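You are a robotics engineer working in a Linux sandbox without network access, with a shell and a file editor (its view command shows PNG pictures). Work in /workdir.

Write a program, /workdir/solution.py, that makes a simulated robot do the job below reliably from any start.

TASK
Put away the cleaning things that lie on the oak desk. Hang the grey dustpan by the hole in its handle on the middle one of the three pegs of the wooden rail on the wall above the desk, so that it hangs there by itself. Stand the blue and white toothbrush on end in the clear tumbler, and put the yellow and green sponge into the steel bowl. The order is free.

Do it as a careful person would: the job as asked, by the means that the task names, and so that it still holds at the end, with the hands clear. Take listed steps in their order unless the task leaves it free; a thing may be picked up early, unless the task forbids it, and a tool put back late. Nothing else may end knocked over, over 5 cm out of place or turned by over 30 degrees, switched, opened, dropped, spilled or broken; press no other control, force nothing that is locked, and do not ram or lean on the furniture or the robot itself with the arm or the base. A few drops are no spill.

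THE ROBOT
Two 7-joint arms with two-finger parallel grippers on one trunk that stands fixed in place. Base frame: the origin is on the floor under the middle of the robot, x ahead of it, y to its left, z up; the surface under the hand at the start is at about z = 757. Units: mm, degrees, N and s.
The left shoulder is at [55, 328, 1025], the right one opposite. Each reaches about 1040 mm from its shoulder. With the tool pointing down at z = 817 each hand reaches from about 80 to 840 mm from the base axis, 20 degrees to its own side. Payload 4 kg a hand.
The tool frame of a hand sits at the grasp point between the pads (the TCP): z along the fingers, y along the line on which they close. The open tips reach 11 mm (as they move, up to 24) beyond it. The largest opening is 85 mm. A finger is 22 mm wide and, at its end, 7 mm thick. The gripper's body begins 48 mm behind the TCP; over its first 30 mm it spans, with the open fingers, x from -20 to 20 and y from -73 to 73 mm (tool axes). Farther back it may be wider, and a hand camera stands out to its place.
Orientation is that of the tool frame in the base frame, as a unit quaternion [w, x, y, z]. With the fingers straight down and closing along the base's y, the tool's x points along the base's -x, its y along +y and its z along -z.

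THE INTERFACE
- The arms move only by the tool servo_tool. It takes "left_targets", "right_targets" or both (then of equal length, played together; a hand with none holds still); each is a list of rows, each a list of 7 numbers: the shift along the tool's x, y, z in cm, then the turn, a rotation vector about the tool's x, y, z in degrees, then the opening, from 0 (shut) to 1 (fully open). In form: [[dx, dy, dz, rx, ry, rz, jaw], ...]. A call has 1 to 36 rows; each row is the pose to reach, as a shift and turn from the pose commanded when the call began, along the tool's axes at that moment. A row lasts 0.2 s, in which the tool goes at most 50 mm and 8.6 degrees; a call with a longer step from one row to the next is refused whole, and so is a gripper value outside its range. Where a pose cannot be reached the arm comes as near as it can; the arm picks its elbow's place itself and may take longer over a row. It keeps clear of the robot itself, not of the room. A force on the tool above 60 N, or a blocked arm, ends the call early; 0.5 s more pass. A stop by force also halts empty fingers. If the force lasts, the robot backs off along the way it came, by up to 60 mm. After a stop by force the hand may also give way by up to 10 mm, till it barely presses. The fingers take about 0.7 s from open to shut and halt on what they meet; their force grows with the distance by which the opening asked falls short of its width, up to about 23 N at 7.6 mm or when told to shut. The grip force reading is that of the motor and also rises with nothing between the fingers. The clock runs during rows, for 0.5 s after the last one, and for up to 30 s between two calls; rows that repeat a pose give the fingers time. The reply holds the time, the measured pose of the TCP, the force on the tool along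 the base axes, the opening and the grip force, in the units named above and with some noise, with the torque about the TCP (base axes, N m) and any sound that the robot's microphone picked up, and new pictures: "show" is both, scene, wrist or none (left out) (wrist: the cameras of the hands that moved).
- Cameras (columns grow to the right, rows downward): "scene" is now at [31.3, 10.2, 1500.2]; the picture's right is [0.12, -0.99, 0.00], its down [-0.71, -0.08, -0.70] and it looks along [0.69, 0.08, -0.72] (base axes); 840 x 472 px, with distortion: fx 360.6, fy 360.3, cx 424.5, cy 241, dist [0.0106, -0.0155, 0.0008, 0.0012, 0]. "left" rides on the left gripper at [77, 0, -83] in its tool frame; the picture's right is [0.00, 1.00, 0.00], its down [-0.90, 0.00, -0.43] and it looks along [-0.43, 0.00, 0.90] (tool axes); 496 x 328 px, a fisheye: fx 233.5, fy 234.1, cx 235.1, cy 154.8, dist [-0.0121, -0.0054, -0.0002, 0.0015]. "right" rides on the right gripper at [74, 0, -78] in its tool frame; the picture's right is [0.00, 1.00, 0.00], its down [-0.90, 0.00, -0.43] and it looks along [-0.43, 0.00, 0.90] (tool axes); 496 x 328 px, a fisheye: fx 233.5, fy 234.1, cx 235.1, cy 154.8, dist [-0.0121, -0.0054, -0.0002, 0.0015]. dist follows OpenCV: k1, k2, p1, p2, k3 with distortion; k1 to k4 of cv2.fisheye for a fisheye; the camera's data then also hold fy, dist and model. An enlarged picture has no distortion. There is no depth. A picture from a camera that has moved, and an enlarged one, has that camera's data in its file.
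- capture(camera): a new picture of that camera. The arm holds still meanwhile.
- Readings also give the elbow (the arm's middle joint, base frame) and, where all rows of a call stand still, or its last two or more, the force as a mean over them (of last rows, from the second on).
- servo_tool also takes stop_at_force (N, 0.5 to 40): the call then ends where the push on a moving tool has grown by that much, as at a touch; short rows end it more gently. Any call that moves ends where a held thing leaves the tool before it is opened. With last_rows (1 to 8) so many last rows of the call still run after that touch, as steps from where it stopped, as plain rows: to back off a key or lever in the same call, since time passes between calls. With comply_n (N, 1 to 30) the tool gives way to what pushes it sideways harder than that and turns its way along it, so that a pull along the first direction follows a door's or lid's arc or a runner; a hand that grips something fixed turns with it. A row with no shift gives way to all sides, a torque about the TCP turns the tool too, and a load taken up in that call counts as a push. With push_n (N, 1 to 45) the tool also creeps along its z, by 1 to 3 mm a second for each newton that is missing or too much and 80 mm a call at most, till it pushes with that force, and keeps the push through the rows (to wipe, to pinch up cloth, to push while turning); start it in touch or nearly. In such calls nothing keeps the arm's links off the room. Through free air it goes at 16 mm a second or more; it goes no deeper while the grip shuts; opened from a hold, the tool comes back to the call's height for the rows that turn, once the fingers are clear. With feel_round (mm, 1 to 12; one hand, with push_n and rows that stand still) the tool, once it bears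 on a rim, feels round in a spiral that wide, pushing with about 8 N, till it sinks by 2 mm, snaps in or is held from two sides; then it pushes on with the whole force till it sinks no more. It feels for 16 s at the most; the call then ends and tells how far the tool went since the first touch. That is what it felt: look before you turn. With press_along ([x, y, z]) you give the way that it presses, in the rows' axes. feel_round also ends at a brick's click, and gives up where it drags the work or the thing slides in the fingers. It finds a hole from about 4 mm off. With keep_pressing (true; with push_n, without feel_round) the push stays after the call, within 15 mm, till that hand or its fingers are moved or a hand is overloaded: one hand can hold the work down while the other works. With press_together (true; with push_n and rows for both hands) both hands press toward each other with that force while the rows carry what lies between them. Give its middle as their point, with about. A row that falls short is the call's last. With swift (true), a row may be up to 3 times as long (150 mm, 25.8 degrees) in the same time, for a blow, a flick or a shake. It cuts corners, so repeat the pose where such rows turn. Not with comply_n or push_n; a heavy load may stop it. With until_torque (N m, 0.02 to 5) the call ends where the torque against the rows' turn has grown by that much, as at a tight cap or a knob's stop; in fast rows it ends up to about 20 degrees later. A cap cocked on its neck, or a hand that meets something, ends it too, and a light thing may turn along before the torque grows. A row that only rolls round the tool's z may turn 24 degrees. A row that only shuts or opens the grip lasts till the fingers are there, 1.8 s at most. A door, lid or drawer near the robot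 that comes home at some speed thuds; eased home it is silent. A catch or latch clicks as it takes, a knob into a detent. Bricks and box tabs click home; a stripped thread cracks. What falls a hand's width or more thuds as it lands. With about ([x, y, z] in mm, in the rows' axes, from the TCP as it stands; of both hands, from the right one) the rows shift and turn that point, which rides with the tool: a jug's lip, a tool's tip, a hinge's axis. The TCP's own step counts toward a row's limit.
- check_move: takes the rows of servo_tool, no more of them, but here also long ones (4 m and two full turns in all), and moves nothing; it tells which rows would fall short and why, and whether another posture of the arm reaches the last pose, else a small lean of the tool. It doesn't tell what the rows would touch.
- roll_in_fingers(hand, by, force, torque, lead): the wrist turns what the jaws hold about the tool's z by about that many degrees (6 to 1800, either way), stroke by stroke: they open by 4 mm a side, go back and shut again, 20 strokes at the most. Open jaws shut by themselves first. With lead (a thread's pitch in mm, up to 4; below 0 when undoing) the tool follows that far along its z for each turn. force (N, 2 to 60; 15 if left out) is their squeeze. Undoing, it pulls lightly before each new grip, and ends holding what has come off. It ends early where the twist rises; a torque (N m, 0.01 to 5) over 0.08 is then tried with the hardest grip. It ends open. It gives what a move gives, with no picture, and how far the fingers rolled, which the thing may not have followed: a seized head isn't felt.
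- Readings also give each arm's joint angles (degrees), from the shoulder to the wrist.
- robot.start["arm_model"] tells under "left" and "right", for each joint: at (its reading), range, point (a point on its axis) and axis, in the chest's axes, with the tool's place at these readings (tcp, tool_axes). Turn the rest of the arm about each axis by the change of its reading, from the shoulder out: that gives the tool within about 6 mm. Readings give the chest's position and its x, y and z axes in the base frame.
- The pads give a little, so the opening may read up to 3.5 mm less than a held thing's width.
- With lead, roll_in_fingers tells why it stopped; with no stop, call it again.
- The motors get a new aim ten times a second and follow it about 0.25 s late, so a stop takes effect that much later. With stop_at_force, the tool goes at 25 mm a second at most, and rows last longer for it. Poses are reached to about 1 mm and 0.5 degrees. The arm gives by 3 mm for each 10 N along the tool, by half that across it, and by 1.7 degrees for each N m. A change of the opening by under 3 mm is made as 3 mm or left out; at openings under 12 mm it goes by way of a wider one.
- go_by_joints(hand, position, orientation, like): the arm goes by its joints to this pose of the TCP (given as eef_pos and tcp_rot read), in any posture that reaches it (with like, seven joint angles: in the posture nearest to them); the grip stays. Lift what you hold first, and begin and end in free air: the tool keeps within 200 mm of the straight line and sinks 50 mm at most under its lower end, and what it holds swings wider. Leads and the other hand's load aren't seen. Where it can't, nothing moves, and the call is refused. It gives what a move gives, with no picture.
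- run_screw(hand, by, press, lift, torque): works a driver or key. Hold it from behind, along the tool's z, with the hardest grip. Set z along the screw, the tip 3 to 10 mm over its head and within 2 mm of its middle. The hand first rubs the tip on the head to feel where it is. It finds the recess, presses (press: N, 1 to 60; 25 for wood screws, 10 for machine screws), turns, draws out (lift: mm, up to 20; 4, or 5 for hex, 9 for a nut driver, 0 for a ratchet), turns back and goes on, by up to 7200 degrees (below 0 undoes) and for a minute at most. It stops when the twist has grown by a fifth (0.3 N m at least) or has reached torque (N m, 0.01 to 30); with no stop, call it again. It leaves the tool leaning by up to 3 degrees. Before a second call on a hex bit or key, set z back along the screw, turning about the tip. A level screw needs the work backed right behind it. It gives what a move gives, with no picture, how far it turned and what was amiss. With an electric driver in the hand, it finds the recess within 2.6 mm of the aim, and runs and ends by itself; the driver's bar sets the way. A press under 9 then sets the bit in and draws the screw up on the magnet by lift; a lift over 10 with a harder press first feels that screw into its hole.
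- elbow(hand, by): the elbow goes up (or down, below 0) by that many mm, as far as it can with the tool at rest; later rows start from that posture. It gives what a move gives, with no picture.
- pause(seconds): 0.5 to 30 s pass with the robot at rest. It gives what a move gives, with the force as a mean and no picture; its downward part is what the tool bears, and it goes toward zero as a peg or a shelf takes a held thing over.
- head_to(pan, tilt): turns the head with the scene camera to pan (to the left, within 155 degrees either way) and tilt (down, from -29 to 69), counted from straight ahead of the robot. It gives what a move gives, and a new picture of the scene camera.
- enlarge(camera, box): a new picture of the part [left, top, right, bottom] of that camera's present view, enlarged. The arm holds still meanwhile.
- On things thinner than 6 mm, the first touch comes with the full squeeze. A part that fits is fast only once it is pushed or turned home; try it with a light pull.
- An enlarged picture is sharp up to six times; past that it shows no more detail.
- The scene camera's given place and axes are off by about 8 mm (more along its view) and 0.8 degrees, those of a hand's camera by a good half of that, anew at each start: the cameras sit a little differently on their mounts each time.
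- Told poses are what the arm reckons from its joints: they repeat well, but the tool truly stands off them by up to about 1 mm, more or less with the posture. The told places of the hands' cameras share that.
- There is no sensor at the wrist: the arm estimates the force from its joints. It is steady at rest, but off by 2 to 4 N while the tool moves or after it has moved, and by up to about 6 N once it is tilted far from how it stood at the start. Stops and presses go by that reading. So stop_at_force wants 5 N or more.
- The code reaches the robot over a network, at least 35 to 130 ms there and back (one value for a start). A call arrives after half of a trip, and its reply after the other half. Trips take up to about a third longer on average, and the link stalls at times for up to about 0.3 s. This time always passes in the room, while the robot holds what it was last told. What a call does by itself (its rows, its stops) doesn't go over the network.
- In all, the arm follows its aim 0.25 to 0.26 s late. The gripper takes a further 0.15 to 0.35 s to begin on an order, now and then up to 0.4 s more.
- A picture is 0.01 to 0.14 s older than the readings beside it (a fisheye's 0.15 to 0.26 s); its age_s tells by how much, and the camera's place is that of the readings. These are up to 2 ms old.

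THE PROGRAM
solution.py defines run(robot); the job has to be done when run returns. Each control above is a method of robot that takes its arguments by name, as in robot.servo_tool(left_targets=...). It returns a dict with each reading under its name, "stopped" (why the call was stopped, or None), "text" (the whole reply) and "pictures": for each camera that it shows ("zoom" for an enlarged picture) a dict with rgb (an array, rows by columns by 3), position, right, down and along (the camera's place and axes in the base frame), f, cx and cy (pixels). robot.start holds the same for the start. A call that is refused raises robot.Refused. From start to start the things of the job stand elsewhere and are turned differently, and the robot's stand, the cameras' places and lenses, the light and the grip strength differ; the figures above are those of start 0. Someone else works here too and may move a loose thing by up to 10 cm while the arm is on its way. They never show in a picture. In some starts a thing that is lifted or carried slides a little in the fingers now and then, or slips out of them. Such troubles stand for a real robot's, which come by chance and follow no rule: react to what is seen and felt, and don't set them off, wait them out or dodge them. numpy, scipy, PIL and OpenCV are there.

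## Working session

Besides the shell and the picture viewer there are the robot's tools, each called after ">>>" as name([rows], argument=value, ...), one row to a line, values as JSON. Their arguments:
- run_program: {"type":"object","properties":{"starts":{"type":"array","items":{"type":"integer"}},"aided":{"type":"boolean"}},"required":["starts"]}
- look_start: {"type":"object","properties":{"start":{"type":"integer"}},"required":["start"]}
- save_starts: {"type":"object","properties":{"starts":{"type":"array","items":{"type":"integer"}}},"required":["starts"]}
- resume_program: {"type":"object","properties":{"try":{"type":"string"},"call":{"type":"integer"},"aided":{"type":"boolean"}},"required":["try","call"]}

Start 0 reads:
time_s: 0.0
left_eef_pos: [373.7, 335.9, 1129.6]
left_tcp_rot: [0.001, 0.0, 1.0, 0.001]
left_wrist_force: [0.0, 0.0, 0.0]
left_moment: [0.0, 0.0, 0.0]
left_width: 85.3
left_grasp_force: 0.0
left_joint angles: [-106.7, -15.3, -82.6, 89.8, -15.2, 92.0, -156.2]
left_elbow: [83.0, 215.0, 1429.0]
right_eef_pos: [373.4, -335.0, 1129.1]
right_tcp_rot: [0.0, 0.0, 1.0, 0.001]
right_wrist_force: [0.0, 0.0, 0.0]
right_moment: [0.0, 0.0, 0.0]
right_width: 85.3
right_grasp_force: 0.1
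right_joint angles: [-107.8, -17.9, -80.1, 89.9, -17.8, 93.2, -152.7]
right_elbow: [90.8, -197.9, 1423.0]
chest position: [0.1, -0.1, 1024.9]
chest axes: [[1.0, 0.0, 0.0], [0.0, 1.0, 0.0], [0.0, 0.0, 1.0]]
head pan, tilt: [6.6, 45.8]
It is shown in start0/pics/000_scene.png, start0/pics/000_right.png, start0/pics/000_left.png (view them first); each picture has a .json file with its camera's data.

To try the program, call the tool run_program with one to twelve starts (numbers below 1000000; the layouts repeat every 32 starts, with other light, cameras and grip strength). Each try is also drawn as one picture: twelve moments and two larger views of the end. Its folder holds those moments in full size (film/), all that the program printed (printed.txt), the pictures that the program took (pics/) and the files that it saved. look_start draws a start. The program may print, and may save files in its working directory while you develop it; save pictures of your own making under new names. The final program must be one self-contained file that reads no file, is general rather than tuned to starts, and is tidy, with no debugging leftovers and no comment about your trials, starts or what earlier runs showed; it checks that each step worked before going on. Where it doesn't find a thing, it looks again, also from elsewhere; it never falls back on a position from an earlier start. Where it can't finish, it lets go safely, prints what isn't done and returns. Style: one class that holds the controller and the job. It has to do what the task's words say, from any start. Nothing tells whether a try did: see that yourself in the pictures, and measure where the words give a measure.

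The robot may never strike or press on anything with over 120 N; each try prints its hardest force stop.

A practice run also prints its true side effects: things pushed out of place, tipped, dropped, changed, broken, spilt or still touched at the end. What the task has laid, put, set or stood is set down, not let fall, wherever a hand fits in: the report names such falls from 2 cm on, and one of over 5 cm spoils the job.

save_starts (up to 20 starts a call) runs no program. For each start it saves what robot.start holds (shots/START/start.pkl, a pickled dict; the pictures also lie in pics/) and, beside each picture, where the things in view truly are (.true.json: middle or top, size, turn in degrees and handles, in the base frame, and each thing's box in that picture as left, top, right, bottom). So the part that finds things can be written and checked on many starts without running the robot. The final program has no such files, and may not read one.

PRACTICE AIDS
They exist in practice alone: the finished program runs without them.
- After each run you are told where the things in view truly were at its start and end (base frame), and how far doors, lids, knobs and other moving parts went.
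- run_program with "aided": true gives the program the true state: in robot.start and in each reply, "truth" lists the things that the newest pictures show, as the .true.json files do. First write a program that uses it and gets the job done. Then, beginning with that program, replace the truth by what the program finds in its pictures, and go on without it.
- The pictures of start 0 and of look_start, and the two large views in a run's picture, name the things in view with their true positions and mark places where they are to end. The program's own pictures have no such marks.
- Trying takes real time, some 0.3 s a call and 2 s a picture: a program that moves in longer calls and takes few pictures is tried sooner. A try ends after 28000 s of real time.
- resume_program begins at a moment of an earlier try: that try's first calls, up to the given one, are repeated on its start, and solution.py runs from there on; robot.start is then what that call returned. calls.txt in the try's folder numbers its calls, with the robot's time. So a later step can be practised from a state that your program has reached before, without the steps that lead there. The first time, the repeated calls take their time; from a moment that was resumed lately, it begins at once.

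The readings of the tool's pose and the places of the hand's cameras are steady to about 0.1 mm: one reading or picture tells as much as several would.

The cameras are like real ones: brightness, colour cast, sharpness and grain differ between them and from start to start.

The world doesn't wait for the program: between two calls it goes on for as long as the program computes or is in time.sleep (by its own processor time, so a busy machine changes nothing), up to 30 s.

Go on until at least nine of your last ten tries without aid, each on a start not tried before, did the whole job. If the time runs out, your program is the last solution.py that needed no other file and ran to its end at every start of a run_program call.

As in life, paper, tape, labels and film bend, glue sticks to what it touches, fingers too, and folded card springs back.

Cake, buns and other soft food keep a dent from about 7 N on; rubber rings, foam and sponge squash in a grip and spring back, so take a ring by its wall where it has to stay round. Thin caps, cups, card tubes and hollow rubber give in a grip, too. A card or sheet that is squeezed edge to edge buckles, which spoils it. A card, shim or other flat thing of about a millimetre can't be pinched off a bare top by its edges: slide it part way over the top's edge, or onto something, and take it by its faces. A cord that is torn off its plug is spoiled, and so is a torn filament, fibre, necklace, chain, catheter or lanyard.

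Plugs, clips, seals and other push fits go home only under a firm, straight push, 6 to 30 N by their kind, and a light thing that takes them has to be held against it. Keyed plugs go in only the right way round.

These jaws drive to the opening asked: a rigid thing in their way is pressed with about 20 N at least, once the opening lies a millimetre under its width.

```bash
cd /workdir; ls -laR . | head -50; cat start0/pics/*.json; nproc; python3 -c "import cv2, scipy, numpy; print(cv2.__version__, scipy.__version__, numpy.__version__)"; python3 --version; pip list 2>/dev/null
```

```text
.:
total 16
drwxr-xr-x  4 agent agent 4096 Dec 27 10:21 .
drwxr-xr-x 22 root  root  4096 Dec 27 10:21 ..
drwxr-xr-x  2 agent agent 4096 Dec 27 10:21 pics
drwxr-xr-x  3 agent agent 4096 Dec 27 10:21 start0

./pics:
total 8
drwxr-xr-x 2 agent agent 4096 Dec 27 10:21 .
drwxr-xr-x 4 agent agent 4096 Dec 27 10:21 ..

./start0:
total 12
drwxr-xr-x 3 agent agent 4096 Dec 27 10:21 .
drwxr-xr-x 4 agent agent 4096 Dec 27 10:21 ..
drwxr-xr-x 2 agent agent 4096 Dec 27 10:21 pics

./start0/pics:
total 992
drwxr-xr-x 2 agent agent   4096 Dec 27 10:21 .
drwxr-xr-x 3 agent agent   4096 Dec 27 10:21 ..
-rw-r--r-- 1 agent agent    269 Jan  1  1970 000_left.json
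-rw-r--r-- 1 agent agent 244689 Jan  1  1970 000_left.png
-rw-r--r-- 1 agent agent    270 Jan  1  1970 000_right.json
-rw-r--r-- 1 agent agent 207812 Jan  1  1970 000_right.png
-rw-r--r-- 1 agent agent    272 Jan  1  1970 000_scene.json
-rw-r--r-- 1 agent agent 540578 Jan  1  1970 000_scene.png
{"position": [297.2, 335.3, 1211.9], "right": [0.0004, 1.0, 0.0], "down": [0.9025, -0.0003, 0.4307], "along": [0.4307, -0.0001, -0.9025], "f": 233.5, "cx": 235.1, "cy": 154.8, "fy": 234.1, "dist": [-0.0121, -0.0054, -0.0002, 0.0015], "model": "fisheye", "age_s": 0.218}{"position": [299.7, -335.9, 1206.2], "right": [-0.0, 1.0, 0.0021], "down": [0.9027, -0.0008, 0.4303], "along": [0.4303, 0.0019, -0.9027], "f": 233.5, "cx": 235.1, "cy": 154.8, "fy": 234.1, "dist": [-0.0121, -0.0054, -0.0002, 0.0015], "model": "fisheye", "age_s": 0.169}{"position": [31.3, 10.2, 1500.2], "right": [0.1156, -0.9933, 0.0], "down": [-0.7121, -0.0829, -0.6971], "along": [0.6925, 0.0806, -0.7169], "f": 360.6, "cx": 424.5, "cy": 241.0, "fy": 360.3, "dist": [0.0106, -0.0155, 0.0008, 0.0012, 0], "model": "radial", "age_s": 0.016}2
4.12.0 1.16.1 2.3.5
Python 3.13.15
```

View /workdir/start0/pics/000_scene.png

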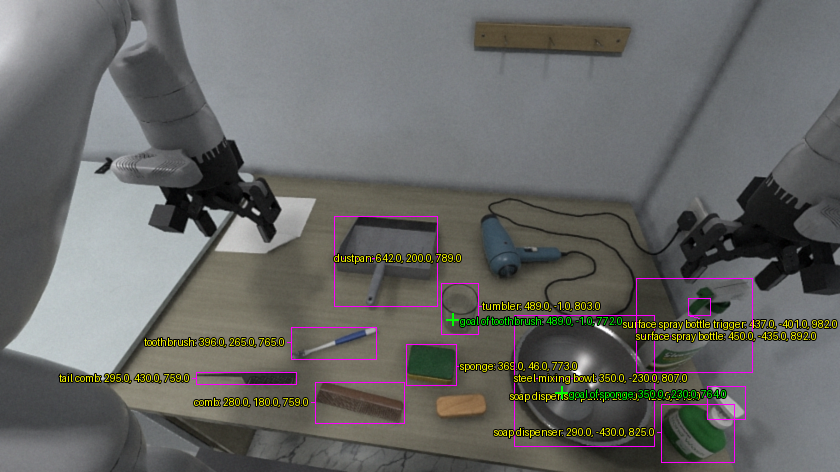

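View /workdir/start0/pics/000_right.png

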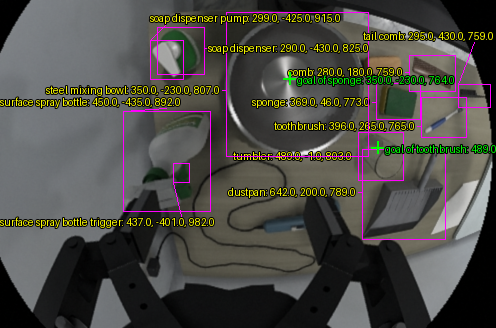

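View /workdir/start0/pics/000_left.png

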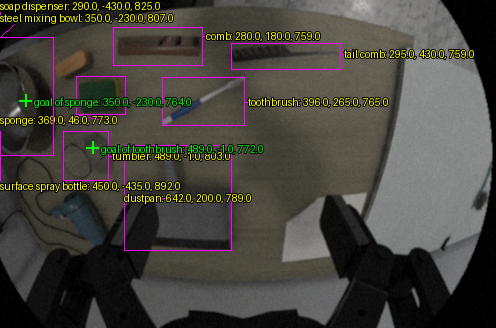

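>>> save_starts(starts=[0,1,2,3,4,5,6,7,8,9,10,11,12,13,14,15,16,17,18,19])

```text
shots/0: start.pkl, pics/000_scene.true.json, pics/000_right.true.json, pics/000_left.true.json
shots/1: start.pkl, pics/000_scene.true.json, pics/000_right.true.json, pics/000_left.true.json
shots/2: start.pkl, pics/000_scene.true.json, pics/000_right.true.json, pics/000_left.true.json
shots/3: start.pkl, pics/000_scene.true.json, pics/000_right.true.json, pics/000_left.true.json
shots/4: start.pkl, pics/000_scene.true.json, pics/000_right.true.json, pics/000_left.true.json
shots/5: start.pkl, pics/000_scene.true.json, pics/000_right.true.json, pics/000_left.true.json
shots/6: start.pkl, pics/000_scene.true.json, pics/000_right.true.json, pics/000_left.true.json
shots/7: start.pkl, pics/000_scene.true.json, pics/000_right.true.json, pics/000_left.true.json
shots/8: start.pkl, pics/000_scene.true.json, pics/000_right.true.json, pics/000_left.true.json
shots/9: start.pkl, pics/000_scene.true.json, pics/000_right.true.json, pics/000_left.true.json
shots/10: start.pkl, pics/000_scene.true.json, pics/000_right.true.json, pics/000_left.true.json
shots/11: start.pkl, pics/000_scene.true.json, pics/000_right.true.json, pics/000_left.true.json
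shots/12: start.pkl, pics/000_scene.true.json, pics/000_right.true.json, pics/000_left.true.json
shots/13: start.pkl, pics/000_scene.true.json, pics/000_right.true.json, pics/000_left.true.json
shots/14: start.pkl, pics/000_scene.true.json, pics/000_right.true.json, pics/000_left.true.json
shots/15: start.pkl, pics/000_scene.true.json, pics/000_right.true.json, pics/000_left.true.json
shots/16: start.pkl, pics/000_scene.true.json, pics/000_right.true.json, pics/000_left.true.json
shots/17: start.pkl, pics/000_scene.true.json, pics/000_right.true.json, pics/000_left.true.json
shots/18: start.pkl, pics/000_scene.true.json, pics/000_right.true.json, pics/000_left.true.json
shots/19: start.pkl, pics/000_scene.true.json, pics/000_right.true.json, pics/000_left.true.json
```

>>> save_starts(starts=[20,21,22,23,24,25,26,27,28,29,30,31])

```text
shots/20: start.pkl, pics/000_scene.true.json, pics/000_right.true.json, pics/000_left.true.json
shots/21: start.pkl, pics/000_scene.true.json, pics/000_right.true.json, pics/000_left.true.json
shots/22: start.pkl, pics/000_scene.true.json, pics/000_right.true.json, pics/000_left.true.json
shots/23: start.pkl, pics/000_scene.true.json, pics/000_right.true.json, pics/000_left.true.json
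shots/24: start.pkl, pics/000_scene.true.json, pics/000_right.true.json, pics/000_left.true.json
shots/25: start.pkl, pics/000_scene.true.json, pics/000_right.true.json, pics/000_left.true.json
shots/26: start.pkl, pics/000_scene.true.json, pics/000_right.true.json, pics/000_left.true.json
shots/27: start.pkl, pics/000_scene.true.json, pics/000_right.true.json, pics/000_left.true.json
shots/28: start.pkl, pics/000_scene.true.json, pics/000_right.true.json, pics/000_left.true.json
shots/29: start.pkl, pics/000_scene.true.json, pics/000_right.true.json, pics/000_left.true.json
shots/30: start.pkl, pics/000_scene.true.json, pics/000_right.true.json, pics/000_left.true.json
shots/31: start.pkl, pics/000_scene.true.json, pics/000_right.true.json, pics/000_left.true.json
```

```bash
cd /workdir; cat shots/0/pics/000_scene.true.json; echo; python3 -c "
import pickle
s=pickle.load(open('shots/0/start.pkl','rb'))
for k,v in s.items():
    if k=='pictures':
        for c,p in v.items():
            print(c,{a:(b.shape if a=='rgb' else b) for a,b in p.items()})
    else: print(k,repr(v))
"
```

```text
{"time_s": 0.0, "things": [{"name": "dustpan", "centre": [642.0, 200.0, 789.0], "size": [343.0, 245.0, 64.0], "yaw": 0.0, "tilt": 0, "foot_top_z": [757.0, 821.0], "handles": [[523.0, 200.0, 806.0]], "box": [334, 216, 437, 306]}, {"name": "middle peg", "top": [932.0, -150.0, 1226.0], "size": [12.0, 68.0], "yaw": -90.0}, {"name": "toothbrush", "centre": [396.0, 265.0, 765.0], "size": [190.0, 15.0, 17.0], "yaw": 118.0, "tilt": 0, "foot_top_z": [757.0, 774.0], "handles": [[414.0, 232.0, 761.0]], "box": [291, 327, 376, 359]}, {"name": "tumbler", "centre": [489.0, -1.0, 803.0], "size": [80.0, 78.0, 92.0], "yaw": -45.0, "tilt": 0, "foot_top_z": [757.0, 849.0], "box": [441, 283, 478, 334]},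 {"name": "sponge", "centre": [369.0, 46.0, 773.0], "corners": [[398.0, 1.0, 774.0], [399.0, 90.0, 786.0], [340.0, 91.0, 760.0], [339.0, 2.0, 760.0]], "top_z": 789.0, "box": [406, 344, 456, 385]}, {"name": "steel mixing bowl", "centre": [350.0, -230.0, 807.0], "size": [240.0, 236.0, 100.0], "yaw": -90.0, "tilt": 0, "foot_top_z": [757.0, 857.0], "box": [514, 315, 654, 446]}, {"name": "surface spray bottle trigger", "centre": [437.0, -401.0, 982.0], "handles": [[435.0, -394.0, 977.0]], "moves": "turns", "axis": [-0.94, -0.34, 0.0], "pivot": [439.0, -404.0, 1005.0], "now": -0.0, "shut_open": [0.0, 20.0], "box": [688, 298, 710, 315]}, {"name": "soap dispenser pump", "centre": [299.0, -425.0, 915.0], "handles": [[290.0, -430.0, 922.0]], "moves": "slides", "axis": [0.0, 0.0, -1.0], "now": -0.0, "shut_open": [0.0, 13.0], "box": [707, 386, 745, 419]}, {"name": "surface spray bottle", "centre": [450.0, -435.0, 892.0], "size": [111.0, 58.0, 270.0], "yaw": -70.0, "tilt": 0, "foot_top_z": [757.0, 1027.0], "box": [636, 278, 752, 372]}, {"name": "soap dispenser", "centre": [290.0, -430.0, 825.0], "size": [78.0, 50.0, 137.0], "yaw": -150.0, "tilt": 0, "foot_top_z": [757.0, 894.0], "box": [661, 404, 734, 462]}, {"name": "tail comb", "centre": [295.0, 430.0, 759.0], "size": [210.0, 25.0, 4.0], "yaw": -82.0, "tilt": 0, "foot_top_z": [757.0, 761.0], "box": [196, 372, 296, 384]}, {"name": "comb", "centre": [280.0, 180.0, 759.0], "size": [175.0, 40.0, 4.0], "yaw": -96.0, "tilt": 0, "foot_top_z": [757.0, 761.0], "box": [315, 382, 404, 423]}]}
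stopped None
text 'time_s: 0.0\nleft_eef_pos: [373.7, 335.9, 1129.6]\nleft_tcp_rot: [0.001, 0.0, 1.0, 0.001]\nleft_wrist_force: [0.0, 0.0, 0.0]\nleft_moment: [0.0, 0.0, 0.0]\nleft_width: 85.3\nleft_grasp_force: 0.0\nleft_joint angles: [-106.7, -15.3, -82.6, 89.8, -15.2, 92.0, -156.2]\nleft_elbow: [83.0, 215.0, 1429.0]\nright_eef_pos: [373.4, -335.0, 1129.1]\nright_tcp_rot: [0.0, 0.0, 1.0, 0.001]\nright_wrist_force: [0.0, 0.0, 0.0]\nright_moment: [0.0, 0.0, 0.0]\nright_width: 85.3\nright_grasp_force: 0.1\nright_joint angles: [-107.8, -17.9, -80.1, 89.9, -17.8, 93.2, -152.7]\nright_elbow: [90.8, -197.9, 1423.0]\nchest position: [0.1, -0.1, 1024.9]\nchest axes: [[1.0, 0.0, 0.0], [0.0, 1.0, 0.0], [0.0, 0.0, 1.0]]\nhead pan, tilt: [6.6, 45.8]'
time_s 0.0
left_eef_pos [373.7, 335.9, 1129.6]
left_tcp_rot [0.001, 0.0, 1.0, 0.001]
left_wrist_force [0.0, 0.0, 0.0]
left_moment [0.0, 0.0, 0.0]
left_width 85.3
left_grasp_force 0.0
left_joint angles [-106.7, -15.3, -82.6, 89.8, -15.2, 92.0, -156.2]
left_elbow [83.0, 215.0, 1429.0]
right_eef_pos [373.4, -335.0, 1129.1]
right_tcp_rot [0.0, 0.0, 1.0, 0.001]
right_wrist_force [0.0, 0.0, 0.0]
right_moment [0.0, 0.0, 0.0]
right_width 85.3
right_grasp_force 0.1
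right_joint angles [-107.8, -17.9, -80.1, 89.9, -17.8, 93.2, -152.7]
right_elbow [90.8, -197.9, 1423.0]
chest position [0.1, -0.1, 1024.9]
chest axes [[1.0, 0.0, 0.0], [0.0, 1.0, 0.0], [0.0, 0.0, 1.0]]
head pan, tilt [6.6, 45.8]
scene {'position': array([  31.3,   10.2, 1500.2]), 'right': array([ 0.1156, -0.9933,  0.    ]), 'down': array([-0.7121, -0.0829, -0.6971]), 'along': array([ 0.6925,  0.0806, -0.7169]), 'f': 360.6, 'cx': 424.5, 'cy': 241.0, 'fy': 360.3, 'dist': array([ 0.0106, -0.0155,  0.0008,  0.0012,  0.    ]), 'model': 'radial', 'age_s': 0.016, 'rgb': (472, 840, 3)}
right {'position': array([ 299.7, -335.9, 1206.2]), 'right': array([-0.    ,  1.    ,  0.0021]), 'down': array([ 9.027e-01, -8.000e-04,  4.303e-01]), 'along': array([ 0.4303,  0.0019, -0.9027]), 'f': 233.5, 'cx': 235.1, 'cy': 154.8, 'fy': 234.1, 'dist': array([-0.0121, -0.0054, -0.0002,  0.0015]), 'model': 'fisheye', 'age_s': 0.169, 'rgb': (328, 496, 3)}
left {'position': array([ 297.2,  335.3, 1211.9]), 'right': array([4.e-04, 1.e+00, 0.e+00]), 'down': array([ 9.025e-01, -3.000e-04,  4.307e-01]), 'along': array([ 4.307e-01, -1.000e-04, -9.025e-01]), 'f': 233.5, 'cx': 235.1, 'cy': 154.8, 'fy': 234.1, 'dist': array([-0.0121, -0.0054, -0.0002,  0.0015]), 'model': 'fisheye', 'age_s': 0.218, 'rgb': (328, 496, 3)}
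arm_model {'left': {'at': [-106.73, -15.32, -82.62, 89.8, -15.18, 92.04, -156.21], 'range': [[-175.0, 175.0], [-126.0, 126.0], [-175.0, 175.0], [2.0, 145.0], [-175.0, 175.0], [-117.0, 117.0], [-175.0, 175.0]], 'point': [[60.0, 330.0, -128.4], [54.9, 328.5, 0.0], [64.7, 273.4, 202.9], [83.3, 214.6, 404.1], [276.4, 293.0, 410.3], [373.3, 335.6, 414.2], [373.6, 335.6, 246.8]], 'axis': [[0.0, 0.0, -1.0], [-0.9577, -0.2878, 0.0], [0.076, -0.253, 0.9645], [-0.3984, 0.879, 0.2619], [0.9143, 0.4033, 0.0373], [-0.4035, 0.915, 0.0002], [0.0014, 0.0009, -1.0]], 'slides': [False, False, False, False, False, False, False], 'tcp': [373.8, 335.7, 104.7], 'tool_axes': [[-1.0, -0.0001, -0.0014], [-0.0001, 1.0, 0.0009], [0.0014, 0.0009, -1.0]]}, 'right': {'at': [-107.8, -17.89, -80.05, 89.9, -17.82, 93.19, -152.74], 'range': [[-175.0, 175.0], [-126.0, 126.0], [-175.0, 175.0], [2.0, 145.0], [-175.0, 175.0], [-117.0, 117.0], [-175.0, 175.0]], 'point': [[60.0, -330.0, -128.4], [54.9, -328.4, 0.0], [68.6, -264.9, 200.2], [91.2, -198.0, 398.5], [279.1, -287.9, 408.0], [373.2, -336.2, 413.8], [373.4, -335.5, 246.3]], 'axis': [[0.0, 0.0, 1.0], [0.9521, -0.3057, 0.0], [-0.0939, -0.2924, -0.9517], [0.451, 0.8397, -0.3025], [-0.8877, 0.4571, -0.0548], [0.4577, 0.8891, 0.0032], [-0.0007, -0.0032, 1.0]], 'slides': [False, False, False, False, False, False, False], 'tcp': [373.5, -335.1, 104.3], 'tool_axes': [[-1.0, -0.0004, -0.0007], [-0.0004, 1.0, 0.0032], [0.0007, 0.0032, -1.0]]}}
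```

```bash
cd /workdir; mkdir -p dev; python3 -c "
import cv2, numpy as np
for g in range(4):
    ims=[]
    for i in range(8*g,8*g+8):
        im=cv2.imread(f'shots/{i}/pics/000_scene.png'); cv2.putText(im,str(i),(10,30),0,1,(0,0,255),2); ims.append(im)
    cv2.imwrite(f'dev/m{g}.png',np.vstack([np.hstack(ims[2*r:2*r+2]) for r in range(4)]))
"
```

```text
(no output)
```

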